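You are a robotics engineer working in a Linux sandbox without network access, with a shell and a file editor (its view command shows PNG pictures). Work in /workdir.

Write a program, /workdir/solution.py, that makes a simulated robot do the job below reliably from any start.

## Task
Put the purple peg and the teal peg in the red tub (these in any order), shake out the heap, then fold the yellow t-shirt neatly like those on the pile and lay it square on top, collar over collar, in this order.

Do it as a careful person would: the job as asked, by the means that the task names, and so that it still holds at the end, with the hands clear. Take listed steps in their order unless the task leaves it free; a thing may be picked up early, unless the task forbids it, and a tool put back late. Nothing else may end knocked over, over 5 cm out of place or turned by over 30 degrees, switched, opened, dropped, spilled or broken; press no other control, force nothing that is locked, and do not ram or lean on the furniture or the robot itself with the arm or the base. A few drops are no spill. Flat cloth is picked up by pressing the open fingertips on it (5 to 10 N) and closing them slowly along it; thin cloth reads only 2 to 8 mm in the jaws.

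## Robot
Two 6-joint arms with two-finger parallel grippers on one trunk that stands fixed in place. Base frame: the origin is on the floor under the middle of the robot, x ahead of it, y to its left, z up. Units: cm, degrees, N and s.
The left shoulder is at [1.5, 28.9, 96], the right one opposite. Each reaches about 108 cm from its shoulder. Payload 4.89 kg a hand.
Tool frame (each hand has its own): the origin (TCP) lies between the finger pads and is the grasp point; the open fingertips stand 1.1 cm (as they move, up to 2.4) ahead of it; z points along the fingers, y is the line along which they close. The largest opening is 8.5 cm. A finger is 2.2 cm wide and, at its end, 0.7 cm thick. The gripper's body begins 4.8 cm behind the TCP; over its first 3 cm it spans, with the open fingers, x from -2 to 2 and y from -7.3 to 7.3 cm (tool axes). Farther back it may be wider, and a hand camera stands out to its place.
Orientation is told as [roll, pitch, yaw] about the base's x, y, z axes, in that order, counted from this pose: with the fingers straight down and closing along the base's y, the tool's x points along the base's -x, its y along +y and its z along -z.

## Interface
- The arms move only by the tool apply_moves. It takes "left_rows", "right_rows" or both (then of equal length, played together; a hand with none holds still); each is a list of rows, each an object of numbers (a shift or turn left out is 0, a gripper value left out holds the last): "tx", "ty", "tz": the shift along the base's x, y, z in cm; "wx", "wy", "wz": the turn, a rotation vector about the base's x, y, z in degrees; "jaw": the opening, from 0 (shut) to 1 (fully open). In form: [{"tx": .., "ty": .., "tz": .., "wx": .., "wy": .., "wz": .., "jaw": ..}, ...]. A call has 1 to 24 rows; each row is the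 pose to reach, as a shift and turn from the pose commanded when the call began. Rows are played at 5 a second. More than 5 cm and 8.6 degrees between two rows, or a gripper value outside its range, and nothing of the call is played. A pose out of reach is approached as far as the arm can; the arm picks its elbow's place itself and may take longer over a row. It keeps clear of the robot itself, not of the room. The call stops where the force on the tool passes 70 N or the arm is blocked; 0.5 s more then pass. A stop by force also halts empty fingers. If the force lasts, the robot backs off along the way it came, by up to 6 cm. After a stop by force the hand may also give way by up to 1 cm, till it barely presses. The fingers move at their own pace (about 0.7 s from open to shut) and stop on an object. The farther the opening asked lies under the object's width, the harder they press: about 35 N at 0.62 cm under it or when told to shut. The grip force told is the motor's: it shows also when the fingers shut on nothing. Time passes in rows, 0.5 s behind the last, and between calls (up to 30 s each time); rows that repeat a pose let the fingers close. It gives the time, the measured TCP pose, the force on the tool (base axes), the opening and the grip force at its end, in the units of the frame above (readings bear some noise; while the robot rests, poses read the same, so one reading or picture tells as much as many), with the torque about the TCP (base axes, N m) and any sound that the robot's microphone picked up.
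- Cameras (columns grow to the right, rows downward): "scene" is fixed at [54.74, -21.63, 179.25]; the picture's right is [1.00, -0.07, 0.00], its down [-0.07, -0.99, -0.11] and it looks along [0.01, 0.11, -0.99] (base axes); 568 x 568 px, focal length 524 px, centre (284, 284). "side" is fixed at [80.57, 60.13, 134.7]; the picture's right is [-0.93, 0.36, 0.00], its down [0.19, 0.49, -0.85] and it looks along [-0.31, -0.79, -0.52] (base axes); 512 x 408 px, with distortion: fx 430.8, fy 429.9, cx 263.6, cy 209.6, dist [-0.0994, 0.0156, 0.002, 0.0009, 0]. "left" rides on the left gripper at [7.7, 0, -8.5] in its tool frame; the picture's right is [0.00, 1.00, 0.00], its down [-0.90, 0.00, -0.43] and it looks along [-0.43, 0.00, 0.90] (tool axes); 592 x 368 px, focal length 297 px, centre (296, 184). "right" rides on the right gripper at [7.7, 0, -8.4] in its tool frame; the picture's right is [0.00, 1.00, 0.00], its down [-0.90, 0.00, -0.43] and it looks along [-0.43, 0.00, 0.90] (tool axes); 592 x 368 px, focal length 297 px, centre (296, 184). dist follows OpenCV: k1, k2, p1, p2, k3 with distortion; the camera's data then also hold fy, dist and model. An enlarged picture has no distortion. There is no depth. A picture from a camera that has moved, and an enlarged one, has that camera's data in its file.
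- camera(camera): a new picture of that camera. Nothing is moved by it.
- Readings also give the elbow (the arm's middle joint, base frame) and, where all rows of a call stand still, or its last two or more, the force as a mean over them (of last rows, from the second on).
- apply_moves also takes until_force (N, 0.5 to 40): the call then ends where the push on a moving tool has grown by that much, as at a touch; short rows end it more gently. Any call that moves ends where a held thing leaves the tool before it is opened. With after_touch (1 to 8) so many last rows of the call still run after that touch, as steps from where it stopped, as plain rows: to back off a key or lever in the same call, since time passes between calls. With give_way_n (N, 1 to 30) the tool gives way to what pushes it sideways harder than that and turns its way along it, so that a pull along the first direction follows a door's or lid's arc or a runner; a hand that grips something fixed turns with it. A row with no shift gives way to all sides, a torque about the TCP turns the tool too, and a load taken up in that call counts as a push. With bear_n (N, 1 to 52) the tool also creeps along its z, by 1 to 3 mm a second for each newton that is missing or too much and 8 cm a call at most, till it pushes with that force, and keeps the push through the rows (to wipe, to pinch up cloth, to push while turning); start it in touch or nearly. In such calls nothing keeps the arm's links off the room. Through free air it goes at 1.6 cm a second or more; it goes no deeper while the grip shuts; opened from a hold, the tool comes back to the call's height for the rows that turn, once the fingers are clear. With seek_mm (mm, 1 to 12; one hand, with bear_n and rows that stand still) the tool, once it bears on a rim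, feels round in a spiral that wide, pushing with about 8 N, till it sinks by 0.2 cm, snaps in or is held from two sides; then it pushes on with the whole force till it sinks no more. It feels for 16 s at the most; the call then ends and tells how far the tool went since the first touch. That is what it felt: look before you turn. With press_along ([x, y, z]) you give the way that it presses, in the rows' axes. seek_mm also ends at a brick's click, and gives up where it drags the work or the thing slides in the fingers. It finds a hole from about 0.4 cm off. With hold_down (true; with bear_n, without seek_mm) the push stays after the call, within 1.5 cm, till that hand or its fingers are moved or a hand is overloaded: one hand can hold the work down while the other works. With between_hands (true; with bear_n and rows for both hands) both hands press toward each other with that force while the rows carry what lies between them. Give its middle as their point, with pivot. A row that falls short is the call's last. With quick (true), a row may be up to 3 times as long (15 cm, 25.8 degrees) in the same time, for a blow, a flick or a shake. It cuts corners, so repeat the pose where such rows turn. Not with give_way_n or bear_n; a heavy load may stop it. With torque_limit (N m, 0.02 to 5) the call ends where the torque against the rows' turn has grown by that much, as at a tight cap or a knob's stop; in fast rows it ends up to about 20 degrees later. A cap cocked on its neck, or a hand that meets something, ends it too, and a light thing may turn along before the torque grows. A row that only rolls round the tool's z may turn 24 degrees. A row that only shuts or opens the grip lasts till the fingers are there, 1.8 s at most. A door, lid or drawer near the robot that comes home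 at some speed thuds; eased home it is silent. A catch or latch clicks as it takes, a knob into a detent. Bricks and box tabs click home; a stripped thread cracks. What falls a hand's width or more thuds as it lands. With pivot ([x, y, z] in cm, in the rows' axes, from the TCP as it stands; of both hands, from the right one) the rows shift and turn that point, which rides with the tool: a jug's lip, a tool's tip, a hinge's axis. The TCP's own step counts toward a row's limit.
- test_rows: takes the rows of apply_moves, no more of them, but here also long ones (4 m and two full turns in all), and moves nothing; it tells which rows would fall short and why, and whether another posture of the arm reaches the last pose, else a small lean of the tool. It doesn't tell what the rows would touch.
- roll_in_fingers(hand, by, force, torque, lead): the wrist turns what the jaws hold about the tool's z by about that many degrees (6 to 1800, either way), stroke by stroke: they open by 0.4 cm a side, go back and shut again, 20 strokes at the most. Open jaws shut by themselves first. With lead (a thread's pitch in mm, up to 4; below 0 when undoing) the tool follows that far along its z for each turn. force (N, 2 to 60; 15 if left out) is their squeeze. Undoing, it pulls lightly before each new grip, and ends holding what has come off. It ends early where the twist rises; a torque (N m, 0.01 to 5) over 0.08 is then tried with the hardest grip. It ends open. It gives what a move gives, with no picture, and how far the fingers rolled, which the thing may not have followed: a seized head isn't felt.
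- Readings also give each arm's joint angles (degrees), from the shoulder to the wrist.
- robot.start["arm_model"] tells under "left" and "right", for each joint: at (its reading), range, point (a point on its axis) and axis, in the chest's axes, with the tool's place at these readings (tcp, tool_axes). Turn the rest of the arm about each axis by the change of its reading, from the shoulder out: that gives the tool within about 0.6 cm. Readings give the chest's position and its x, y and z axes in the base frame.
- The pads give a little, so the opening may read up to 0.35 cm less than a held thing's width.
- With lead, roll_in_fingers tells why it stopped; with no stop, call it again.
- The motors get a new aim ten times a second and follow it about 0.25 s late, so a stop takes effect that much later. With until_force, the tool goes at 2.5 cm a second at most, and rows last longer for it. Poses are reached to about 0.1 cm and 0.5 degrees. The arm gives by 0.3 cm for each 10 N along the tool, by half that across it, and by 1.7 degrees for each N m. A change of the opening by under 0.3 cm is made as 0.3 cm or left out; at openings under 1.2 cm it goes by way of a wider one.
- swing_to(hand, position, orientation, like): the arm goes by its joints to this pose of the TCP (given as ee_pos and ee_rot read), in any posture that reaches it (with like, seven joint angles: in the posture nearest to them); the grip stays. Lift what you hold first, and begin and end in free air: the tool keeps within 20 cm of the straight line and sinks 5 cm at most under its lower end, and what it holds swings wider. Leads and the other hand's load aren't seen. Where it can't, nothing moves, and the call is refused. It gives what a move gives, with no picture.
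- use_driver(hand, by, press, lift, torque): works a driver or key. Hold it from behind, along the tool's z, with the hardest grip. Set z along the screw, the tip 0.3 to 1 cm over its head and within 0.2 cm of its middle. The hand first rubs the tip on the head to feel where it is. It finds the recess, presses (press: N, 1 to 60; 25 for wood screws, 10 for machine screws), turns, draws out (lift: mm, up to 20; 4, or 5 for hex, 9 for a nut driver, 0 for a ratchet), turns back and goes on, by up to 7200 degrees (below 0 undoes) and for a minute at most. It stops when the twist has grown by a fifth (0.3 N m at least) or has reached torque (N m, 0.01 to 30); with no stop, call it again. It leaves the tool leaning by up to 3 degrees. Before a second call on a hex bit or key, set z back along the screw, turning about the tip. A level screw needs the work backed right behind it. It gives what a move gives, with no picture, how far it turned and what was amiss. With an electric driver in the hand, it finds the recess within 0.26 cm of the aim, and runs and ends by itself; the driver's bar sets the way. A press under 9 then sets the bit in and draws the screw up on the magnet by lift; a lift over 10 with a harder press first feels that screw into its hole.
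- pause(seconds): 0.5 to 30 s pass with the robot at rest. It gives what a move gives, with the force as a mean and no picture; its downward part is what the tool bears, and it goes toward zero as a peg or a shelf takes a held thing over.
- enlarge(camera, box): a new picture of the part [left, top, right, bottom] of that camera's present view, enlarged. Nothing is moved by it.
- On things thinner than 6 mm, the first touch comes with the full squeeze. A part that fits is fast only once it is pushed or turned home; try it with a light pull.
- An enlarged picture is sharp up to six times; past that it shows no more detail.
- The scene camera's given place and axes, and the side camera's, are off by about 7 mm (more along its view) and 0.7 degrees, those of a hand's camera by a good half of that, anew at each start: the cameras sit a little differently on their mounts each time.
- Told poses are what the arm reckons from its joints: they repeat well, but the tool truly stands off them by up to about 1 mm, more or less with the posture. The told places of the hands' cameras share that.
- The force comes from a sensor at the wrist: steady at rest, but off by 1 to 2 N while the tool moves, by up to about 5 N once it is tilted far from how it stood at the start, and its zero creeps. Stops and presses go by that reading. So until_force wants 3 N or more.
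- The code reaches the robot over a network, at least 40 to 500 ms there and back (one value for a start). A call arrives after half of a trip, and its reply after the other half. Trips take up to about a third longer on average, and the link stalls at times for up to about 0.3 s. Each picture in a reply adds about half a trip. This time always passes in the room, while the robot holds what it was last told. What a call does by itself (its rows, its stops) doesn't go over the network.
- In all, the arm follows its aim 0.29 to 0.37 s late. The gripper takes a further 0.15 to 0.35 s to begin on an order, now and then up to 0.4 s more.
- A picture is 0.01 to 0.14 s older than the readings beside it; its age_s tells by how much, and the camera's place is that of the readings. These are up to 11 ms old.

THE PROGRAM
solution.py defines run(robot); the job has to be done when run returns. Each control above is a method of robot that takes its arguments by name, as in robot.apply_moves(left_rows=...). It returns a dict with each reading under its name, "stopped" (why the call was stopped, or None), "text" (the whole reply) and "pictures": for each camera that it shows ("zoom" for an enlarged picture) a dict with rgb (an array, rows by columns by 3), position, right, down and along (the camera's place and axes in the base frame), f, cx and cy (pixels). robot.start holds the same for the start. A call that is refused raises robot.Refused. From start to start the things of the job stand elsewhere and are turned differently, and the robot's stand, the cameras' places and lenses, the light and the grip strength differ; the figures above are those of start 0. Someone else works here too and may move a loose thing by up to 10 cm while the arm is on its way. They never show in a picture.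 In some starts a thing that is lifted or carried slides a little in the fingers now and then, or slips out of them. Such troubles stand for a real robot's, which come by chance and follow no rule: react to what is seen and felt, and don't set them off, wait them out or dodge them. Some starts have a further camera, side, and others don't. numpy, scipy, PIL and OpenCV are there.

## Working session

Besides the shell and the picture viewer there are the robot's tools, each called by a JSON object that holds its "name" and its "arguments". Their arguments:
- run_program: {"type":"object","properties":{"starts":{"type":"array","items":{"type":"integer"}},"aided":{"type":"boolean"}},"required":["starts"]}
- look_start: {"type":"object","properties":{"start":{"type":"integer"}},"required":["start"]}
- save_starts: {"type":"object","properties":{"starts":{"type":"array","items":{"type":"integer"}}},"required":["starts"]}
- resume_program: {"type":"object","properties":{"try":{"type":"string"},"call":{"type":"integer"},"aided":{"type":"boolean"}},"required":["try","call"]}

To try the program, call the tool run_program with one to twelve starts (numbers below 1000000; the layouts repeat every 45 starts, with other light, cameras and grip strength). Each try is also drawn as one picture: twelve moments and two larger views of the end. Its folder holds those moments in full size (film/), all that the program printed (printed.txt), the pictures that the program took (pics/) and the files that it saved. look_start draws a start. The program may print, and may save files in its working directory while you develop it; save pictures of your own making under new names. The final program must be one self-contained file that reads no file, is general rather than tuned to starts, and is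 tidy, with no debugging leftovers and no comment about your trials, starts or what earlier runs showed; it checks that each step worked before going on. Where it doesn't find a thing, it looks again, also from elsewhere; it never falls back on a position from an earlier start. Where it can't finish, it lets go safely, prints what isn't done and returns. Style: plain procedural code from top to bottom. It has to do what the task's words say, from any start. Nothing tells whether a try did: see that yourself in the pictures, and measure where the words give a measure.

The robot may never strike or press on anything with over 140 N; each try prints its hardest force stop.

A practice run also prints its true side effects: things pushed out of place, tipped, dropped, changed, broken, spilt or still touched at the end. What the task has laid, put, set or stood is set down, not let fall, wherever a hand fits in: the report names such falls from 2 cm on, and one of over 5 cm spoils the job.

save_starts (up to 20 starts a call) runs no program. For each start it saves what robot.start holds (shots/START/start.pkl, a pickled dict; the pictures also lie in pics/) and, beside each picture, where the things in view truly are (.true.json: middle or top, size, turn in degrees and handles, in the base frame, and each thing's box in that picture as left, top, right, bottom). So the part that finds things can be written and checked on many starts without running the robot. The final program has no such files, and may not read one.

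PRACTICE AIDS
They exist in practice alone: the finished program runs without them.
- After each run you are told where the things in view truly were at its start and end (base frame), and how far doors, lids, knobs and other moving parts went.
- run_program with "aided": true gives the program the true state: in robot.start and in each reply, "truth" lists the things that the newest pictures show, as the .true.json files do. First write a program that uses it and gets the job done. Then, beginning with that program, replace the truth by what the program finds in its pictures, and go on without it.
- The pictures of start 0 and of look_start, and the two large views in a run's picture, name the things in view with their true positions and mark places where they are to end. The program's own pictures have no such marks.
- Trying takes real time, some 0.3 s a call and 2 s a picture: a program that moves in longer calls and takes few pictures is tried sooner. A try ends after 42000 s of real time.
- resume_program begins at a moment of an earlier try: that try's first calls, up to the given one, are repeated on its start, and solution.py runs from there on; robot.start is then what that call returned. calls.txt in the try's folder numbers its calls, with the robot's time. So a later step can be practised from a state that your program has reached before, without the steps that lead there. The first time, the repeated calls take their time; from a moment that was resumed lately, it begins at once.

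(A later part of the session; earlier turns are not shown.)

```bash
cd /workdir; sed -n 1,420p src/p/5_cloth.py
```

```text
# ---------------------------------------------------------------- pinching cloth

def pinch(places, across, opening, turn, follows, height, steps, tilt=0.0):
    """Presses each hand's open fingertips on the cloth at its place and shuts them along a direction, in so
    many steps. Each hand shifts by its follow as it shuts, and it can turn on by turn afterwards."""
    square = wrap(angle_of(across) - 90, 180)
    yaws = {hand: [yaw + twist for yaw in (square, square - 180, square + 180)
                   if abs(yaw) < 140 and abs(yaw + turn + 20 * SIDE[hand]) < 148
                   for twist in (0, -10, 10, -20, 20, -30, 30, -40, 40)] for hand in places}
    if len(places) == 1:
        travel({hand: parked(hand) for hand in HANDS if hand not in places})
    poses = choose({hand: pitched(place, yaws[hand] or [square], opening, tilt * across) for hand, place in places.items()})
    down, rows = {}, {}
    for hand in poses:
        down[hand], shut = shifted(poses[hand], up=height), shifted(poses[hand], follows[hand], height, 0.0)
        down[hand][:3] += finger_shortening(opening) * tool_axes(down[hand][None])[0, :, 2]
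        down[hand][2] += (opening / 2 + 0.5) * np.sin(np.radians(tilt))
        shut[2] += 0.7 * np.sin(np.radians(tilt))
        rows[hand] = np.vstack([np.linspace(down[hand], shifted(shut, opening=1.4), steps + 1)[1:], shut])
    travel({hand: shifted(down[hand], up=2.4) for hand in down})
    if play(rows_through([down], 0.9)) or any(state["reply"][hand + "_contact_force"][2] > 28 for hand in down):
        state["elbow room"] -= 1.0
        raise Missed("the fingers came down on something")
    if play(rows) or not hold_cloth(down):
        raise Missed("the fingers caught no cloth")
    hand_shots("pinch", down)  #dev


def pinch_edge(grips, across, turn=0.0, opening=EDGE_OPENING, height=0.0, follow=EDGE_FOLLOW, tilt=0.0):
    """Pinches the shirt's edge at each hand's grip. The outer finger sweeps the edge toward the inner one."""
    inward = {hand: across * np.sign((state["shirt"] - grips[hand]) @ across) for hand in grips}
    pinch({hand: grips[hand] + (opening / 2 - EDGE_CLEARANCE) * inward[hand] for hand in grips}, across, opening, turn,
          {hand: follow * opening / 2 * inward[hand] for hand in grips}, height, 4, tilt)


def release(aways, opening=3.5):
    """Opens the jaws and draws each hand off the cloth in its direction."""
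    move({hand: shifted(state[hand], opening=opening) for hand in aways})
    move(*with_leans([{hand: shifted(state[hand], share * aways[hand], up) for hand in aways}
                      for share, up in ((1, 0.3), (1.3, 5))]), pace=2.5)


def let_go():
    """Lowers whatever the hands hold to the table, opens them and lifts them clear."""
    holding = [hand for hand in HANDS if holds(hand)]
    if any(state[hand][2] > state["table"] + 9 for hand in holding):
        for hand in HANDS:
            if hand not in holding:
                play(rows_through([{hand: shifted(state[hand], up=3)}, {hand: parked(hand)}]))
        room = np.minimum(state["room"], 16) - 0.15 * np.linalg.norm(MAP - [70, -5], axis=-1)
        state["shirt"] = MAP.reshape(-1, 2)[room.argmax()]
        across = state["shirt"] - np.mean([state[hand][:2] for hand in holding], 0)
        over = {hand: shifted(state[hand], across) for hand in holding}
        low = {hand: pose(over[hand][:2], 2.0, over[hand][3], opening=over[hand][6]) for hand in holding}
        play(rows_through(with_leans([over, low]), 3.0))
    shut = [hand for hand in HANDS if state[hand][6] < 1.4]
    if shut:
        play(rows_through([{hand: shifted(state[hand], opening=4.0) for hand in shut}]))
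    play(rows_through([raised({hand: state[hand] for hand in HANDS})]))


def persist(step, *arguments):
    """Runs a step that begins with a look at the shirt, and runs it again after a missed pinch."""
    for _ in range(2):
        try:
            return step(*arguments)
        except Missed as missed:
            note("MISSED", missed)  #dev
            let_go()
    return step(*arguments)


def see_shirt(height, share=0.5):
    return find_shirt(look(state["shirt"]), height, share)


# ---------------------------------------------------------------- shaking out

def find_site(footprint, reached, angles, wish):
    """The place and direction on the table at which a footprint has room and the hands reach their
    points. All are given as (ahead, to the left); reached lists (hand, point, radius)."""
    origins = MAP[::4, ::4].reshape(-1, 2)
    origins = origins[np.linalg.norm(origins - wish, axis=1) < 30]
    best = (np.inf, None, None)
    for angle in angles:
        frame = axes_of(heading(angle))
        room = map_value(state["room"], origins[:, None] + footprint @ frame).min(1)
        cost = np.maximum(2.0 - room, 0) ** 2 + 0.04 * np.linalg.norm(origins - wish, axis=1) + abs(angle - angles[0]) / 10
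        for hand, point, radius in reached:
            places = origins + point @ frame
            cost += np.maximum(np.linalg.norm(places - ARM_FOOT[hand][:2], axis=1) - radius, 0) ** 2 / 30
            cost += np.maximum(ELBOW_ROOM - map_value(state["elbow room"], places), 0) ** 2 / 8
        if cost.min() < best[0]:
            best = (cost.min(), origins[cost.argmin()], frame[0])
    note("site", best[0], best[1], angle_of(best[2]))  #dev
    return best[1:]


def covering(profile):
    """Points all over a symmetric shape, given as (ahead, half width) pairs."""
    stations, halves = np.transpose(profile)
    return np.array([(ahead, share * np.interp(ahead, stations, halves))
                     for ahead in np.union1d(stations, np.arange(stations[0], stations[-1], 3))
                     for share in np.linspace(-1, 1, 11)])


def pair(middle, axis, span, height, yaws, lean=0.0):
    """Poses for two hands that hold an edge square to the axis."""
    return {hand: pose(middle + SIDE[hand] * span / 2 * left_of(axis), height, yaws[hand], lean * axis) for hand in HANDS}


def hand_span():
    return np.linalg.norm(state["left"][:2] - state["right"][:2])


def hand_turn(places, axis):
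    """By how much the line between the hands must turn to lie square to the axis."""
    return wrap(angle_of(left_of(axis)) - angle_of(places["left"][:2] - places["right"][:2]))


def draw_taut(goal):
    """Moves the hands toward a goal until the cloth between them pulls."""
    check_grip(HANDS)
    play(rows_through([goal], 0.5), until_force=3)
    check_grip(HANDS)


def hang_and_shake(middle, axis, drop, loose, widest):
    """Lifts the pinched shirt clear of the table, draws it taut between the hands and shakes it.
    Returns the hands' yaws."""
    start, span = (state["left"][:2] + state["right"][:2]) / 2, hand_span()
    turn = hand_turn(state, axis)
    loose = max(loose, span - 1)
    widest = max(widest, loose + 3)
    wishes = []
    for share, rise in ((0, 0.25), (0.15, 0.55), (0.4, 0.8), (0.7, 1)):
        wishes.append(pair(start + share * (middle - start), heading(angle_of(axis) - (1 - share) * turn),
                           span + share * (loose - span), rise * (drop + 3),
                           {hand: state[hand][3] + share * turn for hand in HANDS}))
    yaws = {hand: state[hand][3] + turn for hand in HANDS}
    *goals, highest = with_leans(wishes + [pair(middle, axis, widest, drop + 14, yaws)])
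    taut = {hand: shifted(highest[hand], up=-11) for hand in HANDS}
    move(*goals, {hand: shifted(taut[hand], -SIDE[hand] * (widest - loose) / 2 * left_of(axis)) for hand in HANDS})
    draw_taut(taut)
    high, = with_leans([{hand: shifted(state[hand], up=11) for hand in HANDS}])
    if play({hand: np.repeat([high[hand], state[hand]] * 2, (2, 2, 2, 4), 0) for hand in HANDS}, quick=True):
        raise Mishap("the shake was cut short")
    check_grip(HANDS)
    fixed_shots("hang")  #dev
    return yaws


def shake_by_ends():
    """Takes the heap by its two ends, shakes it and lays it down sideways. Returns the direction of the free edge."""
    shirt = see_shirt(0.5, 0.85)[0]
    snap("heap", shirt)  #dev
    points = cells(shirt)
    angle = max(range(-135, 45, 3), key=lambda each: np.ptp(points @ heading(each)))
    places = {}
    for hand in HANDS:
        end = farthest(points, -SIDE[hand] * heading(angle))
        places[hand] = points[np.linalg.norm(points - end, axis=1) < 5].mean(0)
    start = SLEEVE_DROP - 3
    origin, axis = find_site(covering([(3, 10), (10, 15), (start - 8, 16.5), (start - 0.5, 16.5)]),
                             [("right", (start, -21), 98), ("right", (0, -20), 96), ("left", (0, 20), 78)],
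                             [90, 86, 82, 94], points.mean(0) - [2, 19])
    note("ends", places)  #dev
    pinch(places, left_of(heading(angle)), HEAP_OPENING, hand_turn(places, axis), dict.fromkeys(HANDS, (0, 0)), 0.2, 0)
    yaws = hang_and_shake(origin + start * axis, axis, SLEEVE_DROP, 35, 44)
    move(*with_leans([pair(origin + ahead * axis, axis, hand_span() - slack, height, yaws)
                      for ahead, height, slack in ((start - 5, SLEEVE_DROP - 8, 0.5), (10, 10.5, 1), (0, 2.0, 2))]), pace=3.5)
    release(dict.fromkeys(HANDS, -0.5 * axis), 5.0)
    state["shirt"] = origin + 12 * axis
    return axis


def shake_by_hem(outward):
    """Takes the shirt by the corners of the hem that lies outward, shakes it and swings it out face down,
    with the hem toward the robot. Returns the direction of the collar."""
    shirt, views = see_shirt(0.5)
    snap("lay1", shirt)  #dev
    note("print", *[print_area(shirt, views, (colour,)) for colour in ("red", "teal", "blue", "white")])  #dev
    face_up = print_area(shirt, views, ("teal", "white")) > 1.5 * print_area(shirt, views, ("red",)) + 3
    corners = [farthest(cells(shirt), heading(angle_of(outward) + turn)) for turn in (38, -38)]
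    along = unit(corners[0] - corners[1])
    grips = dict(zip(HANDS if face_up else HANDS[::-1], (corners[0] - 1.5 * along, corners[1] + 1.5 * along)))
    hem, axis = find_site(covering([(-2.5, 8), (-0.5, 16), (2, 17), (6, 16), (19, 15.5), (24, 19), (30, 23), (36, 23), (41, 10)]),
                          [(hand, (ahead, aside * SIDE[hand]), 97) for hand in HANDS
                           for ahead, aside in ((SWING_REACH, 14), (32, 20), (3, 15.5))],
                          [0, -4, 4, -8, 8, -12, 12, -16, 16], state["shirt"] - [20, -7])
    note("hem", corners, face_up)  #dev
    pinch_edge(grips, left_of(along), hand_turn(grips, axis))
    yaws = hang_and_shake(hem + (SWING_REACH - 26) * axis, axis, HEM_DROP, 24, 32)

    far, landed = with_leans([pair(hem + SWING_REACH * axis, axis, hand_span(), HEM_DROP + 5.5, yaws, 15),
                              pair(hem + EDGE_BITE * axis, axis, hand_span() - 1, 1.3, yaws, 20)])
    move({hand: shifted(far[hand], -26 * axis, -3) for hand in HANDS})
    rows = {}
    for hand in HANDS:
        throw = [shifted(far[hand], back * axis, up) for back, up in ((-18, -2), (-8, -1), (0, 0), (-1, -7), (-4, -14))]
        rows[hand] = np.vstack([throw, np.linspace(throw[-1], landed[hand], 10)[1:]])
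    note("swing", far, landed, [arm_balls(hand, rows[hand])[1].max() for hand in HANDS])  #dev
    if play(rows, quick=True):
        raise Mishap("the swing was cut short")
    check_grip(HANDS)
    release(dict.fromkeys(HANDS, -1.5 * axis))
    state["shirt"] = hem + 20 * axis
    return axis


def see_spread_shirt(axis):
    """The cells and the frame of the shirt, which has to lie flat and face down."""
    shirt, views = see_shirt(0.5)
    frame = measure_shirt(shirt, axis)
    note("frame", frame); snap("lay2", shirt)  #dev
    if print_area(shirt, views, ("red", "teal", "white")) > 15:
        raise Mishap("the shirt lies face up")
    if frame["width"] < 0.66 * frame["length"] or frame["length"] < 1.15 * frame["width"]:
        raise Mishap("the shirt does not lie flat")
    return shirt, frame


# ---------------------------------------------------------------- folding

def fold_over(grips, line, outward, rests):
    """Pinches an edge at each hand's grip and carries it in an arch across a line, to rest at a height."""
    pinch_edge(grips, outward)
    carry_over(grips, line, outward, rests)


def carry_over(grips, line, outward, rests, bite=EDGE_BITE):
    wishes = []
    for angle in (35, 70, 105, 145, 180):
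        wish, share = {}, angle / 180
        for hand, grip in grips.items():
            radius = max((grip - line) @ outward - bite, 1.0)
            beyond = (state[hand][:2] - line) @ outward
            slack = np.interp(radius, (4, 10), (-0.5, 0.6))
            aside = radius * heading(angle)[0] + (beyond - radius) * max(1 - 2 * share, 0) + slack * share
            wish[hand] = pose(within_reach(hand, state[hand][:2] + (aside - beyond) * outward),
                              FOLD_ARCH * radius * heading(angle)[1] + rests[hand] * min(1.6 * share + 0.3, 1),
                              state[hand][3], FOLD_LEAN * share * outward)
        wishes.append(wish)
    move(*with_leans(wishes), pace=3.0)
    check_grip(grips)
    hand_shots("fold", grips)  #dev
    release(dict.fromkeys(grips, -3.0 * outward), 3.0)


def side_grips(shirt, frame, far_hand, outward):
    """Where to take a side of the shirt: its sleeve by the far hand, and by the other hand near the hem,
    where there is room."""
    points = cells(shirt)
    ahead = (points - frame["origin"]) @ frame["axis"]
    edge = np.array([farthest(points[abs(ahead - station) < 0.6], outward) for station in np.arange(2.4, 6)])
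    low = edge[np.minimum(map_value(state["elbow room"], edge), ELBOW_ROOM).argmax()]
    sleeve = farthest(points[ahead > frame["length"] / 2], unit(outward + 0.3 * frame["axis"])) - 0.5 * frame["axis"]
    return {hand: sleeve if hand == far_hand else low for hand in HANDS}


def fold_side(shirt, frame, far_hand, line, outward, layers):
    """Folds what lies beyond a line in across it. Returns the shirt's cells afterwards."""
    for attempts_left in range(4, -1, -1):
        grips = side_grips(shirt, frame, far_hand, outward)
        grips = {hand: grip for hand, grip in grips.items() if (grip - line) @ outward > 2.2}
        note("side", far_hand, grips, line, outward)  #dev
        if not grips:
            return shirt
        if not attempts_left:
            raise Mishap("a side of the shirt would not fold in")
        try:
            fold_over(grips, line, outward, {hand: 1.3 + 0.5 * layers if hand == far_hand else 1.6 for hand in grips})
        except Missed as missed:
            note("MISSED", missed)  #dev
            let_go()
        shirt = see_shirt(0.7)[0]
        snap("side", shirt)  #dev


def fold_sides(axis):
    """Folds both sides in, to the width of the pile."""
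    shirt, frame = see_spread_shirt(axis)
    width = state["pile"]["width"] + WIDTH_MARGIN
    axis, left = frame["axis"], left_of(frame["axis"])
    line = frame["origin"] + (width / 2 - TAPER) * left
    shirt = fold_side(shirt, frame, "left", line, unit(left - (TAPER + COLLAR_SHIFT) / frame["length"] * axis), 1)
    edge, left = edge_line(cells(shirt), left, frame["origin"] + 3 * axis, frame["origin"] + (frame["length"] - 5) * axis)
    note("first edge", (edge - frame["origin"]) @ left_of(axis), angle_of(left), width)  #dev
    return fold_side(shirt, frame, "right", edge - (width - TAPER) * left, -unit(left + 2 * TAPER / frame["length"] * axis), 2)


def end_grip(shirt, frame, side, inset=2.1):
    """The point of a folded shirt's lower edge just inside its left (1) or right (-1) corner."""
    points = cells(shirt) - frame["origin"]
    corner = np.median(outline(points, side * left_of(frame["axis"]), -side * np.arange(3, 8)))
    aside = side * (corner - inset)
    reach = outline(points, -frame["axis"], [-aside])[0]
    return frame["origin"] + np.array([-reach, aside]) @ axes_of(frame["axis"])


def fold_hem_up(shirt, axis):
    """Folds the hem up toward the collar, to the length of the pile. If the collar lies too far off, the
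    shirt is first drawn nearer."""
    for _ in range(3):
        strip = measure_shirt(shirt, axis)
        note("strip", strip)  #dev
        axis = strip["axis"]
        grips = {hand: end_grip(shirt, strip, SIDE[hand]) for hand in HANDS}
        half = strip["length"] - state["pile"]["length"] - LENGTH_MARGIN
        try:
            pinch_edge(grips, axis, 0.0, HEM_OPENING)
        except Missed as missed:
            note("MISSED", missed)  #dev
            let_go()
            shirt = see_shirt(0.7)[0]
            continue
        bite = HEM_OPENING - EDGE_CLEARANCE
        nearer = max(np.linalg.norm(grips[hand] + (2 * half - bite) * axis - ARM_FOOT[hand][:2]) for hand in HANDS) - 99
        note("nearer", nearer)  #dev
        if nearer > 2.5:
            move(*with_leans([{hand: shifted(state[hand], -back * axis, 6) for hand in HANDS} for back in (0, nearer - 2.2)]),
                 pace=2.5)
            grips = {hand: grips[hand] - nearer * axis for hand in HANDS}
        line = (grips["left"] + grips["right"]) / 2 + half * axis
        carry_over(grips, line, -axis, dict.fromkeys(HANDS, 2.8), bite)
        state["shirt"] = line + 11 * axis
        return axis
    raise Mishap("the hem would not fold up")


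# ---------------------------------------------------------------- stacking

def see_folded(axis):
    """The cells and the frame of the folded shirt on the table."""
    shirt = find_folded(look(state["shirt"], 50), 1.2)
    folded = measure_shirt(shirt, axis)
    note("bundle", folded); snap("bundle", shirt)  #dev
    return shirt, folded


def turn_over(axis):
    """Lifts the folded shirt by the corners of its last fold and lays it down front up, turned so that one
    of these corners points toward the pile. Returns the new direction of the collar."""
    shirt, folded = see_folded(axis)
    axis, length = folded["axis"], folded["length"]
    edge, facing = find_site(covering([(-2, 10), (length + FLIP_DRAG, 10)]),
                             [("left", (3, -6.5), 91), ("right", (3, 6.5), 88), ("right", (length - 4, 6.5), 88)],
                             [125, 130, 135, 140, 145], state["pile"]["middle"] + [-18, 34])
    turn = wrap(angle_of(-facing) - angle_of(axis))
    pinch_edge({hand: end_grip(shirt, folded, SIDE[hand]) for hand in HANDS}, axis, turn, FOLD_OPENING, 0.15)
    start, span = (state["left"][:2] + state["right"][:2]) / 2, hand_span() + 0.3
    yaws = {hand: state[hand][3] for hand in HANDS}
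    wishes = [pair(start + ahead * axis, axis, span, height, yaws) for ahead, height in ((1, 7), (4, 17), (4, length + 4))]
    across = edge + (length + FLIP_DRAG + 1) * facing - start - 4 * axis
    wishes += [pair(start + 4 * axis + share * across, heading(angle_of(axis) + share * turn), span, length + 4,
                    {hand: yaws[hand] + share * turn for hand in HANDS}, -share * FLIP_LEAN) for share in (0.33, 0.67, 1)]
    wishes += [pair(edge + ahead * facing, -facing, span, height, {hand: yaws[hand] + turn for hand in HANDS}, -FLIP_LEAN)
               for ahead, height in ((length / 2 + FLIP_DRAG + 1, length / 2 + 2.5), (FLIP_DRAG + 4, 4), (3, 1.6))]
    goals = with_leans(wishes)
    note("flip", turn, goals[5], goals[-1])  #dev
    move(*goals[:6], pace=3.0)
    check_grip(HANDS)
    fixed_shots("flip")  #dev
    move(*goals[6:], pace=2.2)
    check_grip(HANDS)
    release(dict.fromkeys(HANDS, -2.5 * facing), 3.5)
    state["shirt"] = edge + length / 2 * facing
    return facing


def drag_path(start, first, goal, last, trail):
    """A way for a pinched corner from start to goal along which the cloth, trailing behind it by a length,
    swings from the first heading to the last. Returns its places and the cloth's heading at each."""
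    ends = start - trail * first, goal - trail * last
    pulls = np.linalg.norm(goal - start) * np.linspace(0.1, 0.8, 12)
    share = np.linspace(0, 1, 49)[:, None]
    paths = []
    for out in pulls:
        for into in pulls:
            second, third = ends[0] + out * first, ends[1] - into * last
            near = (1 - share) ** 2 * ends[0] + 2 * share * (1 - share) * second + share ** 2 * third
            far = (1 - share) ** 2 * second + 2 * share * (1 - share) * third + share ** 2 * ends[1]
            paths.append(within_reach("right", near + share * (far - near) + trail * unit(far - near)))
    paths = np.array(paths)
    headings = np.tile(first, paths.shape[:2] + (1,))
    for step in range(1, len(share)):
        headings[:, step] = unit(paths[:, step] - paths[:, step - 1] + trail * headings[:, step - 1])
    slant = np.degrees(np.arccos(np.clip((unit(np.diff(paths, axis=1)) * headings[:, 1:]).sum(-1), -1, 1)))
    miss = np.degrees(np.linalg.norm(headings[:, -1] - last, axis=1))
    reach = np.linalg.norm(paths - ARM_FOOT["right"][:2], axis=-1).max(1)
    best = (miss ** 2 / 4 + (slant.max(1) / 15) ** 2 + slant[:, -8:].mean(1) / 10 + np.maximum(reach - 100, 0) / 5).argmin()
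    note("path miss", miss[best], "slant", slant[best].max(), slant[best, -1], "reach", reach[best])  #dev
    return paths[best, 2::2], np.degrees(np.unwrap(np.arctan2(headings[best, :, 1], headings[best, :, 0])))[2::2]


def draw_onto_pile(axis):
    """Pinches the right corner of the last fold and draws the shirt by it, flat, up onto the pile."""
    shirt, folded = see_folded(axis)
    axis, pile = folded["axis"], state["pile"]
    for inset in np.arange(2.3, 5.5, 0.5):
        grip = end_grip(shirt, folded, -1, inset)
        corner = axes_of(axis) @ (grip - folded["middle"]) + [CORNER_OPENING - EDGE_CLEARANCE - 0.3, 0]
        goal = pile["middle"] + (corner - [0.6, 0]) @ axes_of(pile["axis"])
        if np.linalg.norm(goal - ARM_FOOT["right"][:2]) < MAX_REACH:
            break
    note("inset", inset)  #dev
    pinch_edge({"right": grip}, axis, wrap(angle_of(pile["axis"]) - angle_of(axis)), CORNER_OPENING, 0.15, CORNER_FOLLOW, CORNER_TILT)
    held = state["right"]
    first, last = [unit(corner) @ axes_of(each) for each in (axis, pile["axis"])]
    trail = (corner @ corner + DRAG_SPREAD ** 2) / np.linalg.norm(corner)
    note("drag", corner, goal, trail)  #dev
    wishes = [{"right": shifted(held, up=1.5)}]
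    for place, angle in zip(*drag_path(held[:2], first, goal, last, trail)):
        outside = (abs(axes_of(pile["axis"]) @ (place - pile["middle"])) - [pile["length"] / 2, pile["width"] / 2]).max()
        height = min(np.interp(outside, (6, 9 + DRAG_LIFT), (pile["height"] + DRAG_LIFT, 5)),
                     pile["height"] + 1.2 + 1.6 * np.linalg.norm(goal - place))
        wishes.append({"right": pose(place, height, held[3] + wrap(angle - angle_of(first)), -15 * heading(angle))})
    goals = with_leans(wishes)
    note("goals", goals[12], goals[18], goals[-1])  #dev
    move(*goals, pace=3.0)
```

```bash
cd /workdir; sed -n '421,$p' src/p/5_cloth.py
```

```text
    check_grip(["right"])
    release({"right": 2.0 * last}, 4.0)


def see_stacked():
    pile = state["pile"]
    shirt = find_folded(pile_pictures(), pile["height"] + 1.2)
    laid = measure_shirt(shirt, pile["axis"])
    note("laid", laid, "off", axes_of(pile["axis"]) @ (laid["middle"] - pile["middle"])); snap("laid", shirt)  #dev
    return laid


def stack_shirt(axis):
    axis = persist(turn_over, axis)
    locate_pile()
    persist(draw_onto_pile, axis)
    see_stacked()


def run(robot):
    state.clear()
    state.update(robot=robot, reply=robot.start, obstacles=[])
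    variant()  #dev
    state.update({hand: measured_pose(hand, 0) for hand in HANDS})
    left_to_do = ["put the pegs in the tub", "shake out the heap", "fold the t-shirt", "lay it on the pile"]
    try:
        pictures = survey()
        snap("survey")  #dev
        put_pegs_in_tub(pictures)
        left_to_do.pop(0)
        study_pile(pictures)
        find_shirt(pictures, 2.0)
        map_table(pictures + look(state["shirt"] - [8, 0]))
        outward = persist(shake_by_ends)
        axis = persist(shake_by_hem, outward)
        left_to_do.pop(0)
        axis = fold_hem_up(fold_sides(axis), axis)
        left_to_do.pop(0)
        stack_shirt(axis)
        left_to_do.pop(0)
    except (Mishap, GiveUp, robot.Refused) as trouble:
        note("TROUBLE", trouble); fixed_shots("trouble")  #dev
        let_go()
        print("Not done: %s (%s)." % (", ".join(left_to_do), trouble))
```

```bash
cd /workdir; cat /tmp/path.py; echo ------; cat /tmp/pl2.py; echo ------; cat score.py; echo ------; cat /tmp/st.py; echo -----; cat lib.py; ls runs runs/014*
```

```text
exec(open('/workdir/lib.py').read())
import re,sys
from ortho import sheet
def hands(l): return [np.array(x.split(),float) for x in re.findall(r'\| \[([^\]]*)\]',l)]
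vec=lambda s:np.array(s.split(),float)
def get(d):
    L=open(d+'/log.txt').read().split('\n')
    if not any(l.startswith('laid') for l in L) or 'FLIP:H' in L[0] or 'TWIST:40' in L[0] or 'TWIST:90' in L[0]: return None
    R={}; b=[l for l in L if l.startswith('bundle')][-1]
    R['axis']=heading(float(re.search(r'axis:<([^>]*)>',b).group(1))); R['mid']=vec(re.search(r'middle:\[([^\]]*)\]',b).group(1)); R['w']=float(re.search(r'width:(\S+)',b).group(1)); R['l']=float(re.search(r'length:(\S+)',b).group(1))
    m=re.match(r'drag \[([^\]]*)\] \[([^\]]*)\] (\S+)',[l for l in L if l.startswith('drag ')][-1]); R['corner'],R['goal'],R['trail']=vec(m[1]),vec(m[2]),float(m[3])
    R['held']=hands([l for l in L if l.startswith('  . pinch<pinch_edge')][-1])[1]; R['end']=hands([l for l in L if l.startswith('  . draw_onto')][-1])[1]
    fs=sorted(glob.glob(d+'/*.pkl')); R['B']=pickle.load(open([f for f in fs if f.endswith('bundle.pkl')][-1],'rb')); R['Ld']=pickle.load(open([f for f in fs if f.endswith('laid.pkl')][0],'rb'))
    R['pile']=R['Ld']['pile']; R['blue']=pickle.load(open([f for f in fs if f.endswith('pile.pkl')][-1],'rb'))['truth']['folded blue t-shirt']; R['blue2']=R['Ld']['truth']['folded blue t-shirt']
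    R['first'],R['last']=[unit(R['corner'])@axes_of(e) for e in (R['axis'],R['pile']['axis'])]
    R['path'],R['head']=drag_path(R['held'][:2],R['first'],R['goal'],R['last'],R['trail']); R['v']=re.sub(r'[A-Z_]{5,}:|PAT:True','',L[0][8:])
    return R
if __name__=='__main__':
  ims=[]
  for run in sys.argv[1:]:
    for d in sorted(glob.glob(f'/workdir/runs/{run}_start*'),key=lambda s:int(s.split('start')[-1])):
        R=get(d)
        if not R: continue
        t0,t1=R['B']['truth']['yellow t-shirt'],R['Ld']['truth']['yellow t-shirt']; out=[]
        for k in ('centre','neck'):
            a,b=np.array(t0[k][:2])-R['held'][:2],np.array(t1[k][:2])-R['end'][:2]
            out.append('%s r%.1f%+.1f a%.0f da%+.1f'%(k,np.linalg.norm(a),np.linalg.norm(b)-np.linalg.norm(a),wrap(angle_of(a)-angle_of(R['axis'])),wrap(angle_of(b)-angle_of(a)-(angle_of(R['pile']['axis'])-angle_of(R['axis'])))))
        A=axes_of(heading(R['blue']['yaw']+90)); c=np.array(R['blue']['centre'][:2])
        print(d.split('/')[-1].replace('_start','/').ljust(8),R['corner'],'model a%.0f da%+.1f'%(angle_of(-R['corner']),wrap(R['head'][-1]-angle_of(R['last']))),*out,'turn %.0f'%(angle_of(R['pile']['axis'])-angle_of(R['axis'])),'blue',A@(np.array(R['blue2']['centre'][:2])-c),R['blue2']['yaw']-R['blue']['yaw'],'end',A@(R['end'][:2]-c),R['end'][4:6],'c',A@(np.array(t1['centre'][:2])-c))
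        im=np.full((330,300,3),255,'u1'); px=lambda P:np.rint(np.c_[200-((P-c)@A.T)[:,1]*4,250-((P-c)@A.T)[:,0]*4]).astype('i4')
        box=lambda m,ax,l,w:m+np.array([[1,1],[1,-1],[-1,-1],[-1,1]])*[l/2,w/2]@axes_of(ax)
        cv2.polylines(im,[px(box(c,A[0],22.9,18.9))],1,(0,0,255)); cv2.polylines(im,[px(np.vstack([R['held'][:2],R['path']]))],0,(255,0,0))
        for p,h in list(zip(R['path'],R['head']))[3::4]:
            ax=heading(angle_of(R['axis'])+h-angle_of(R['first'])); cv2.polylines(im,[px(box(p-R['corner']@axes_of(ax),ax,R['l'],R['w']))],1,(200,170,0))
        cv2.putText(im,d.split('start')[-1]+' '+str(A@(np.array(R['blue2']['centre'][:2])-c))+' %d'%(R['blue2']['yaw']-R['blue']['yaw']),(3,12),0,.45,(0,0,0)); ims.append(im)
  sheet(ims,6)
------
import sys,glob,pickle,re,numpy as np
np.set_printoptions(precision=1,suppress=True,linewidth=200)
for run in sys.argv[1:]:
  for d in sorted(glob.glob(f'/workdir/runs/{run}_start*'),key=lambda s:int(s.split('start')[-1])):
    fl=sorted(glob.glob(d+'/*_laid.pkl'))
    if not fl: continue
    L=open(d+'/log.txt').read().split('\n')
    a=pickle.load(open(sorted(glob.glob(d+'/*_pile.pkl'))[-1],'rb'))['truth']; b=pickle.load(open(fl[0],'rb'))['truth']
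    out=[]
    y=np.radians(a['folded blue t-shirt']['yaw']+90); A=np.array([[np.cos(y),np.sin(y)],[-np.sin(y),np.cos(y)]])
    for k in ('folded blue t-shirt','folded green t-shirt'):
        if k in a and k in b: out.append('%s %s %+d'%(k[7],A@(np.array(b[k]['centre'][:2])-a[k]['centre'][:2]),b[k]['yaw']-a[k]['yaw']))
    g=lambda key:[l for l in L if l.startswith(key)][-1]
    print(d.split('/')[-1].replace('_start','/'),'ax%3d'%np.degrees(y),*[o.ljust(20) for o in out],'g-b',A@(np.array(a['folded green t-shirt']['centre'][:2])-a['folded blue t-shirt']['centre'][:2]),re.sub(r'[A-Z_]{5,}:','',L[0][8:]).ljust(28),'|',g('path miss'),'real',re.findall(r'real (\d+)',' '.join(L))[-1])
------
"""score.py run [starts]: the laid shirt in the frame of the true pile"""
import sys,re
exec(open('/workdir/lib.py').read())
from ortho import sheet
def frame_view(p,c,ax,z,s=11,hw=16,hl=17):
    v,u=np.indices((2*hl*s,2*hw*s)); W=c+((hl-v/s)[...,None]*ax+(hw-u/s)[...,None]*left_of(ax))
    r=np.dstack([W,np.full(u.shape,z)])-p['position']; d=r@p['along']
    return cv2.remap(p['rgb'],(p['cx']+p['f']*(r@p['right'])/d).astype('f4'),(p['cy']+p['f']*(r@p['down'])/d).astype('f4'),cv2.INTER_CUBIC)
ims=[]
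for run in sys.argv[1].split(','):
  for dname in sorted(glob.glob(f'/workdir/runs/{run}_start*'),key=lambda s:int(s.split('start')[-1])):
    n=dname.split('start')[-1]
    if len(sys.argv)>2 and n not in sys.argv[2].split(','): continue
    fs=sorted(glob.glob(dname+'/*_laid.pkl'))
    if not fs: print(n,'-'); continue
    setup(run,n)
    for f in (fs[:1] if run=='012' else fs):
        d,ps=load(f); pile=d['pile']; b=(d['truth'] or {}).get('folded blue t-shirt')
        first=pickle.load(open(sorted(glob.glob(dname+'/*_pile.pkl'))[-1],'rb'))['truth']; b=(first or {}).get('folded blue t-shirt')
        c,ax=(np.array(b['centre'][:2]),heading(b['yaw']+90)) if b else (pile['middle'],pile['axis'])
        m=find_folded(ps,pile["height"]+1.0); P=(cells(m)-c)@axes_of(ax).T
        lo,hi=P.min(0)-.12,P.max(0)+.12; plo,phi=np.percentile(P,2,0),np.percentile(P,98,0); r=rectangle(P)
        t=(d['truth'] or {}).get('yellow t-shirt'); nk=axes_of(ax)@(np.array(t['neck'][:2])-c) if t else np.zeros(2)
        e=[-lo[0]-11.45,hi[0]-11.45,hi[1]-9.45,-lo[1]-9.45]
        txt='%.1fx%.1f f%+.1f c%+.1f l%+.1f r%+.1f fill%.2f'%(hi[1]-lo[1],hi[0]-lo[0],*e,len(P)*CELL**2/np.prod(hi-lo))
        print(run,n.ljust(4),txt,'own %.1fx%.1f a%+.0f fill %.2f'%(r['width'],r['length'],wrap(angle_of(r['axis']),90),len(P)*CELL**2/(r['width']+.25)/(r['length']+.25)),'out %.1f'%max((plo-lo).max(),(hi-phi).max()),'neck',nk.round(1),t and (round(t['neck'][2]-78.2,1),round(t['top_z']-78.2,1)),'seen pile off',(axes_of(ax)@(pile['middle']-c)).round(1),round(wrap(angle_of(pile['axis'])-angle_of(ax)),1))
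        s=9; im=frame_view(ps[-1] if 'last' in sys.argv else ps[0],c,ax,d['table']+pile['height']+1.0,s).copy(); px=lambda q:(int((16-q[1])*s),int((17-q[0])*s))
        cv2.rectangle(im,px((11.45,9.45)),px((-11.45,-9.45)),(0,0,0),1)
        if t:
            for q in t['own_corners']+[t['neck']]: cv2.circle(im,px(axes_of(ax)@(np.array(q[:2])-c)),2,(255,0,255),1)
        cv2.putText(im,run+'/'+n,(3,12),0,.42,(200,0,200)); cv2.putText(im,txt,(1,im.shape[0]-4),0,.37,(0,0,0)); ims.append(im)
sheet(ims,6 if len(ims)>12 else 4)
------
import sys,glob,re,numpy as np
for run in sys.argv[1:]:
  for d in sorted(glob.glob(f'/workdir/runs/{run}_start*'),key=lambda s:int(s.split('start')[-1])):
    L=open(d+'/log.txt').read().split('\n'); out=[]
    for l in L:
        if l.startswith('  . draw_taut'):
            h=[np.array(x.split(),float) for x in re.findall(r'\| \[([^\]]*)\]',l)]; out.append('span %.1f'%np.linalg.norm(h[0][:2]-h[1][:2]))
        if l.startswith(('frame','strip','bundle','laid')):
            g=lambda k:re.search(k+r':(\[[^\]]*\]|[^ }]*)',l).group(1)
            out.append('%s %.1fx%.1f'%(l[0].upper(),float(g('width')),float(g('length')))+(' s%s a%s'%(np.round(np.array(g('sides')[1:-1].split(),float),1),g('area')) if l[0] in 'fs' else ''))
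        if l.startswith('first edge'): out.append('e%.1f'%float(l.split()[2]))
        if l.startswith(('MISSED','TROUBLE','MISHAP')): out.append(l)
        if l.startswith('hem '): out.append('A' if 'True' in l else 'B')
    print(d.split('/')[-1].replace('_start','/').ljust(8),' '.join(out))
-----
import os,glob,pickle,numpy as np,cv2
os.makedirs('/tmp/mk/y_start0',exist_ok=True); os.chdir('/tmp/mk/y_start0'); exec(open('/workdir/solution.py').read()); os.chdir('/workdir')
note=lambda *a:None
def load(f):
    d=pickle.load(open(f,'rb')); ps=[]
    for c,p,w in d['pics']:
        p=dict(p); p['tint']=tints(p['rgb'])
        if w is not None:
            rows,columns=np.indices(p['rgb'].shape[:2]); p['tint'][((rows-p['cy'])/p['f']>0.13)&(abs(columns-p['cx'])/p['f']>(w/2-1)/10.8)]=np.nan
        ps.append(p)
    state['table']=d['table']; return d,ps
def last(run,n,tag): return sorted(glob.glob(f'/workdir/runs/{run}_start{n}/*_{tag}.pkl'))[-1]
def setup(run,n): d,ps=load(last(run,n,'survey')); map_table(ps); return d,ps
runs:
002_start0
003_start0
004_start0
004_start14
004_start17
004_start4
004_start7
004_start9
005_start0
005_start10
005_start14
005_start17
005_start3
005_start4
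005_start7
005_start9
006_start0
006_start1
007_start0
007_start1
008_start0
008_start1
008_start10
008_start14
008_start16
008_start17
008_start19
008_start3
008_start4
008_start7
008_start8
008_start9
009_start0
010_start1
011_start45
011_start46
011_start48
011_start49
011_start51
011_start52
011_start54
011_start55
011_start56
011_start59
011_start61
011_start62
012_start100
012_start101
012_start104
012_start107
012_start90
012_start91
012_start92
012_start93
012_start94
012_start96
012_start97
012_start99
013_start135
013_start136
013_start137
013_start138
013_start139
013_start141
013_start142
013_start144
013_start145
013_start146
013_start149
013_start152
014_start180
014_start183
014_start184
014_start185
014_start188
014_start189
014_start190
014_start192
014_start193
014_start195
014_start198
014_start199

runs/014_start180:
01_survey.pkl
02_peg.pkl
03_tub.pkl
04_peg.pkl
05_pegs.pkl
06_peg.pkl
07_tub.pkl
08_pegs.pkl
09_pile.pkl
10_pile.pkl
11_heap.pkl
12_site.png
13_lay1.pkl
14_site.png
15_lay2.pkl
16_side.pkl
17_side.pkl
18_bundle.pkl
19_site.png
20_pile.pkl
21_bundle.pkl
22_laid.pkl
calls.txt
film
film.png
log.txt
pics
printed.txt
solution.py

runs/014_start183:
01_survey.pkl
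02_peg.pkl
03_tub.pkl
04_peg.pkl
05_pegs.pkl
06_peg.pkl
07_tub.pkl
08_pegs.pkl
09_pile.pkl
10_heap.pkl
11_site.png
12_lay1.pkl
13_site.png
14_lay2.pkl
15_side.pkl
16_side.pkl
17_bundle.pkl
18_site.png
19_pile.pkl
20_bundle.pkl
21_laid.pkl
calls.txt
film
film.png
log.txt
pics
printed.txt
solution.py

runs/014_start184:
01_survey.pkl
02_peg.pkl
03_tub.pkl
04_peg.pkl
05_tub.pkl
06_pegs.pkl
07_pile.pkl
08_pile.pkl
09_heap.pkl
10_site.png
11_lay1.pkl
12_site.png
13_lay2.pkl
14_side.pkl
15_side.pkl
16_bundle.pkl
17_site.png
18_pile.pkl
19_bundle.pkl
20_laid.pkl
calls.txt
film
film.png
log.txt
pics
printed.txt
solution.py

runs/014_start185:
01_survey.pkl
02_peg.pkl
03_pegs.pkl
04_peg.pkl
05_tub.pkl
06_peg.pkl
07_tub.pkl
08_pegs.pkl
09_pile.pkl
10_pile.pkl
11_heap.pkl
12_site.png
13_lay1.pkl
14_site.png
15_lay2.pkl
16_side.pkl
17_side.pkl
18_bundle.pkl
19_site.png
20_pile.pkl
21_bundle.pkl
22_laid.pkl
calls.txt
film
film.png
log.txt
pics
printed.txt
solution.py

runs/014_start188:
01_survey.pkl
02_peg.pkl
03_tub.pkl
04_peg.pkl
05_tub.pkl
06_pegs.pkl
07_pile.pkl
08_pile.pkl
09_heap.pkl
10_site.png
11_lay1.pkl
12_site.png
13_lay2.pkl
14_side.pkl
15_side.pkl
16_bundle.pkl
17_site.png
18_pile.pkl
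19_bundle.pkl
20_laid.pkl
calls.txt
film
film.png
log.txt
pics
printed.txt
solution.py

runs/014_start189:
01_survey.pkl
02_peg.pkl
03_tub.pkl
04_peg.pkl
05_tub.pkl
06_pegs.pkl
07_pile.pkl
08_heap.pkl
09_site.png
10_lay1.pkl
11_site.png
12_lay2.pkl
13_side.pkl
14_side.pkl
15_bundle.pkl
16_site.png
17_pile.pkl
18_bundle.pkl
19_laid.pkl
calls.txt
film
film.png
log.txt
pics
printed.txt
solution.py

runs/014_start190:
01_survey.pkl
02_peg.pkl
03_pegs.pkl
04_peg.pkl
05_tub.pkl
06_peg.pkl
07_tub.pkl
08_pegs.pkl
09_pile.pkl
10_pile.pkl
11_heap.pkl
12_site.png
13_lay1.pkl
14_site.png
15_lay2.pkl
16_side.pkl
17_side.pkl
18_bundle.pkl
19_site.png
20_pile.pkl
21_bundle.pkl
22_laid.pkl
calls.txt
film
film.png
log.txt
pics
printed.txt
solution.py

runs/014_start192:
01_survey.pkl
02_peg.pkl
03_pegs.pkl
04_peg.pkl
05_tub.pkl
06_peg.pkl
07_tub.pkl
08_pegs.pkl
09_pile.pkl
10_heap.pkl
11_site.png
12_lay1.pkl
13_site.png
14_lay2.pkl
15_side.pkl
16_side.pkl
17_bundle.pkl
18_site.png
19_pile.pkl
20_bundle.pkl
21_laid.pkl
calls.txt
film
film.png
log.txt
pics
printed.txt
solution.py

runs/014_start193:
01_survey.pkl
02_peg.pkl
03_tub.pkl
04_peg.pkl
05_pegs.pkl
06_peg.pkl
07_tub.pkl
08_pegs.pkl
09_pile.pkl
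10_pile.pkl
11_heap.pkl
12_site.png
13_lay1.pkl
14_site.png
15_lay2.pkl
16_side.pkl
17_side.pkl
18_bundle.pkl
19_site.png
20_pile.pkl
21_bundle.pkl
22_laid.pkl
calls.txt
film
film.png
log.txt
pics
printed.txt
solution.py

runs/014_start195:
01_survey.pkl
02_peg.pkl
03_tub.pkl
04_peg.pkl
05_tub.pkl
06_pegs.pkl
07_pile.pkl
08_pile.pkl
09_heap.pkl
10_site.png
11_lay1.pkl
12_site.png
13_lay2.pkl
14_side.pkl
15_side.pkl
16_bundle.pkl
17_site.png
18_pile.pkl
19_bundle.pkl
20_laid.pkl
calls.txt
film
film.png
log.txt
pics
printed.txt
solution.py

runs/014_start198:
01_survey.pkl
02_peg.pkl
03_tub.pkl
04_peg.pkl
05_tub.pkl
06_pegs.pkl
07_pile.pkl
08_pile.pkl
09_heap.pkl
10_site.png
11_lay1.pkl
12_site.png
13_lay2.pkl
14_side.pkl
15_side.pkl
16_bundle.pkl
17_site.png
18_pile.pkl
19_bundle.pkl
20_laid.pkl
calls.txt
film
film.png
log.txt
pics
printed.txt
solution.py

runs/014_start199:
01_survey.pkl
02_peg.pkl
03_tub.pkl
04_peg.pkl
05_tub.pkl
06_pegs.pkl
07_pile.pkl
08_pile.pkl
09_heap.pkl
10_site.png
11_lay1.pkl
12_site.png
13_lay2.pkl
14_side.pkl
15_side.pkl
16_bundle.pkl
17_site.png
18_pile.pkl
19_bundle.pkl
20_laid.pkl
calls.txt
film
film.png
log.txt
pics
printed.txt
solution.py
```

```bash
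cd /workdir; python3 score.py 014; python3 /tmp/pl2.py 014; python3 /tmp/st.py 014
```

```text
014 180  18.5x22.2 f-0.0 c-0.7 l+2.3 r-2.8 fill0.80 own 17.7x21.6 a+5 fill 0.84 out 1.5 neck [10.   3.9] (0.1, 4.2) seen pile off [-0.3 -0.1] 0.2
014 183  19.5x22.4 f+1.2 c-1.7 l+0.9 r-0.3 fill0.83 own 18.7x22.0 a+2 fill 0.86 out 1.6 neck [10.  -1.1] (0.1, 3.9) seen pile off [-1.  -0.2] 0.5
014 184  17.6x20.6 f-1.3 c-1.0 l-1.7 r+0.3 fill0.84 own 17.2x20.4 a-4 fill 0.84 out 1.2 neck [10.2 -2.2] (-1.3, 3.6) seen pile off [-0.3  0.1] 0.5
014 185  19.4x21.8 f-0.1 c-1.0 l-0.2 r+0.7 fill0.82 own 19.3x21.3 a+5 fill 0.82 out 1.5 neck [11.2 -1.7] (-1.3, 4.0) seen pile off [-0.8 -0.2] 0.7
014 188  18.7x23.4 f+0.3 c+0.2 l-2.8 r+2.6 fill0.76 own 18.8x20.9 a-12 fill 0.82 out 1.9 neck [10.7 -6.3] (-1.9, 3.2) seen pile off [-0.7  0. ] 0.4
014 189  21.7x24.1 f+0.2 c+1.0 l-0.2 r+3.0 fill0.82 own 22.2x22.2 a-7 fill 0.86 out 1.5 neck [11.4 -3.4] (-1.9, 4.4) seen pile off [-0.4 -0.5] 0.8
014 190  21.1x24.6 f+1.0 c+0.8 l+1.6 r+0.7 fill0.77 own 20.3x22.5 a+9 fill 0.85 out 2.2 neck [10.8  1. ] (-0.1, 3.8) seen pile off [-0.4 -0.8] 0.4
014 192  18.9x22.2 f-1.0 c+0.2 l-0.6 r+0.6 fill0.84 own 17.7x22.5 a+5 fill 0.86 out 1.3 neck [11.2 -0.3] (0.1, 4.2) seen pile off [-0.3 -0.2] 1.0
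014 193  19.5x24.4 f-0.1 c+1.6 l-2.6 r+3.2 fill0.72 own 19.5x21.6 a-12 fill 0.80 out 2.1 neck [11.5 -4.7] (-2.5, 3.8) seen pile off [-0.4 -0.2] 1.0
014 195  19.2x25.0 f+1.1 c+1.0 l+1.2 r-0.9 fill0.81 own 18.6x24.2 a+11 fill 0.84 out 1.9 neck [11.2  2.3] (0.1, 4.1) seen pile off [-0.6 -0.2] 1.7
014 198  20.1x22.5 f-0.7 c+0.3 l+1.9 r-0.7 fill0.81 own 19.9x22.1 a-0 fill 0.82 out 1.5 neck [10.8  0.9] (-1.5, 4.1) seen pile off [-0.2 -0.6] 0.7
014 199  17.1x21.9 f-1.0 c-0.0 l-1.7 r-0.1 fill0.89 own 16.8x21.6 a+2 fill 0.89 out 1.3 neck [10.6 -1. ] (-0.1, 3.8) seen pile off [-0.2 -0.2] 0.9
014/180 ax 53 b [0. 0.] +0         g [0. 0.] +0         g-b [1.3 0.7] {-0.3 0.8 3 4.2 22 0.9}      | path miss 0.7094 slant 28.15 21.19 reach 99.45 real 10040
014/183 ax 36 b [-0.1 -0.1] +0     g [0. 0.] +0         g-b [ 1.  -0.2] {-1.1 1.4 7 4.2}             | path miss 8.28 slant 50.71 39.62 reach 105.5 real 9839
014/184 ax 33 b [-2.4 -0.4] -6     g [-0.2 -0.1] +0     g-b [0.9 0.1] {-0.3 2 3 5.2 3.9 1}         | path miss 1.555 slant 41.49 20.12 reach 104.6 real 8907
014/185 ax 49 b [-2.  -0.8] -7     g [-0.3 -0.1] -1     g-b [1.2 0.6] {-1.1 2 7 5.2 22 0.9}        | path miss 1.218 slant 38.57 28.7 reach 103.9 real 10114
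014/188 ax 47 b [-2.8 -0.4] -11    g [-0.1 -0.1] +0     g-b [1.  0.4] {-0.3 0.8 7 4.2 3.9 1}       | path miss 1.299 slant 41.5 24.01 reach 99.74 real 9851
014/189 ax 38 b [-1.5 -0.9] -6     g [-0.1 -0.1] +0     g-b [ 1.1 -0.2] {-1.1 0.8 7 5.2}             | path miss 0.844 slant 38.2 3.279 reach 101.1 real 8910
014/190 ax 57 b [-0.9 -0.8] +0     g [-0.2 -0. ] +0     g-b [1.3 1. ] {-0.3 1.4 3 4.2}             | path miss 5.396 slant 32.54 27.01 reach 105.5 real 9866
014/192 ax 74 b [0. 0.] +0         g [0. 0.] +0         g-b [0.8 0.1] {-1.1 1.4 3 5.2 1.35}        | path miss 0.3973 slant 19.92 1.452 reach 101.3 real 9109
014/193 ax 38 b [-2.6 -0.5] -13    g [-0.1 -0. ] -1     g-b [ 1.  -0.2] {-0.3 2 7 4.2 1.35}          | path miss 0.8769 slant 35.17 9.85 reach 101.7 real 9701
014/195 ax 34 b [-0.1 -0.2] +0     g [0. 0.] +0         g-b [ 1.  -0.1] {-1.1 0.8 3 4.2 3.9 1}       | path miss 1.501 slant 37.21 23.2 reach 102.5 real 8518
014/198 ax 66 b [-2.2 -1.5] -2     g [-0.8 -0.5] -1     g-b [1.1 0.5] {-0.3 1.4 7 5.2 22 0.9}      | path miss 0.504 slant 23.5 3.965 reach 99.74 real 10624
014/199 ax 43 b [-1.1 -0.5] -3     g [-0.1 -0. ] -1     g-b [1.1 0.1] {-1.1 2 3 4.2}               | path miss 0.8409 slant 36.01 14.66 reach 97.96 real 9001
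014/180  MISHAP stopped in row 8 (right hand): the held thing left the tool; the commanded pose is now the measured one span 39.7 B span 27.8 F 31.7x42.2 s[18.5 20.2] a1381 e8.3 S 14.7x42.1 s[7.7 8.2] a640.4 B 15.6x21.0 B 16.0x23.1 L 16.0x21.1
014/183  MISHAP the peg is not in the fingers span 40.0 B span 28.7 F 31.3x41.8 s[19.7 20.3] a1355 e6.4 S 14.0x41.6 s[ 7.7 10.3] a631.6 B 16.7x21.1 B 16.6x22.9 L 16.8x21.7
014/184  span 38.1 A span 28.8 F 30.7x42.8 s[23.7 22. ] a1409 e7.7 S 14.2x43.0 s[9.2 7.6] a647 B 16.1x20.8 B 16.6x22.1 L 16.2x19.2
014/185  MISHAP the peg is not in the fingers span 38.3 A span 29.1 F 30.5x41.7 s[23.2 21.3] a1337 e7.1 S 14.3x41.5 s[8.7 8.6] a639.8 B 17.3x21.5 B 17.7x23.7 L 16.9x20.3
014/188  span 38.5 A span 26.9 F 30.6x40.7 s[24.  23.3] a1359 e7.8 S 15.8x42.2 s[8.3 9. ] a689.6 B 17.2x21.0 B 17.8x22.1 L 17.3x20.5
014/189  span 37.8 A span 27.1 F 29.6x43.7 s[22.8 20. ] a1353 e8.1 S 15.4x43.7 s[8.8 9.1] a696.9 B 17.5x21.5 B 19.5x23.8 L 20.7x22.4
014/190  MISHAP the peg is not in the fingers span 38.6 A span 27.4 F 30.9x42.7 s[23.3 23.7] a1429 e8.0 S 15.4x42.4 s[8.4 9.3] a685.5 B 17.0x21.5 B 17.3x22.6 L 18.9x21.7
014/192  MISHAP the peg is not in the fingers span 39.0 A span 28.8 F 30.2x43.0 s[23.4 21.1] a1371 e8.0 S 14.6x42.7 s[8.4 7.9] a651.3 B 16.5x20.2 B 16.6x20.9 L 16.9x21.4
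014/193  MISHAP stopped in row 10 (right hand): the held thing left the tool; the commanded pose is now the measured one span 38.4 A span 29.7 F 30.9x43.5 s[23.7 22. ] a1423 e8.2 S 15.1x43.6 s[8.5 9.5] a691.8 B 17.5x21.9 B 17.9x24.4 L 17.9x21.2
014/195  span 38.2 A span 28.4 F 30.3x42.2 s[23.2 22.1] a1369 e7.4 S 15.1x42.2 s[8.4 8.5] a660.4 B 16.6x21.0 B 17.0x23.4 L 17.3x22.7
014/198  span 38.9 A span 28.0 F 29.7x40.9 s[23.9 22.1] a1330 e9.2 S 15.1x41.2 s[8.7 8.6] a649.7 B 17.1x20.2 B 17.2x23.3 L 18.1x21.1
014/199  span 38.8 A span 26.8 F 29.8x43.0 s[23.7 22.1] a1374 e7.5 S 13.3x43.0 s[7.6 8.3] a612.2 B 15.6x20.7 B 16.3x22.2 L 16.0x21.1
```

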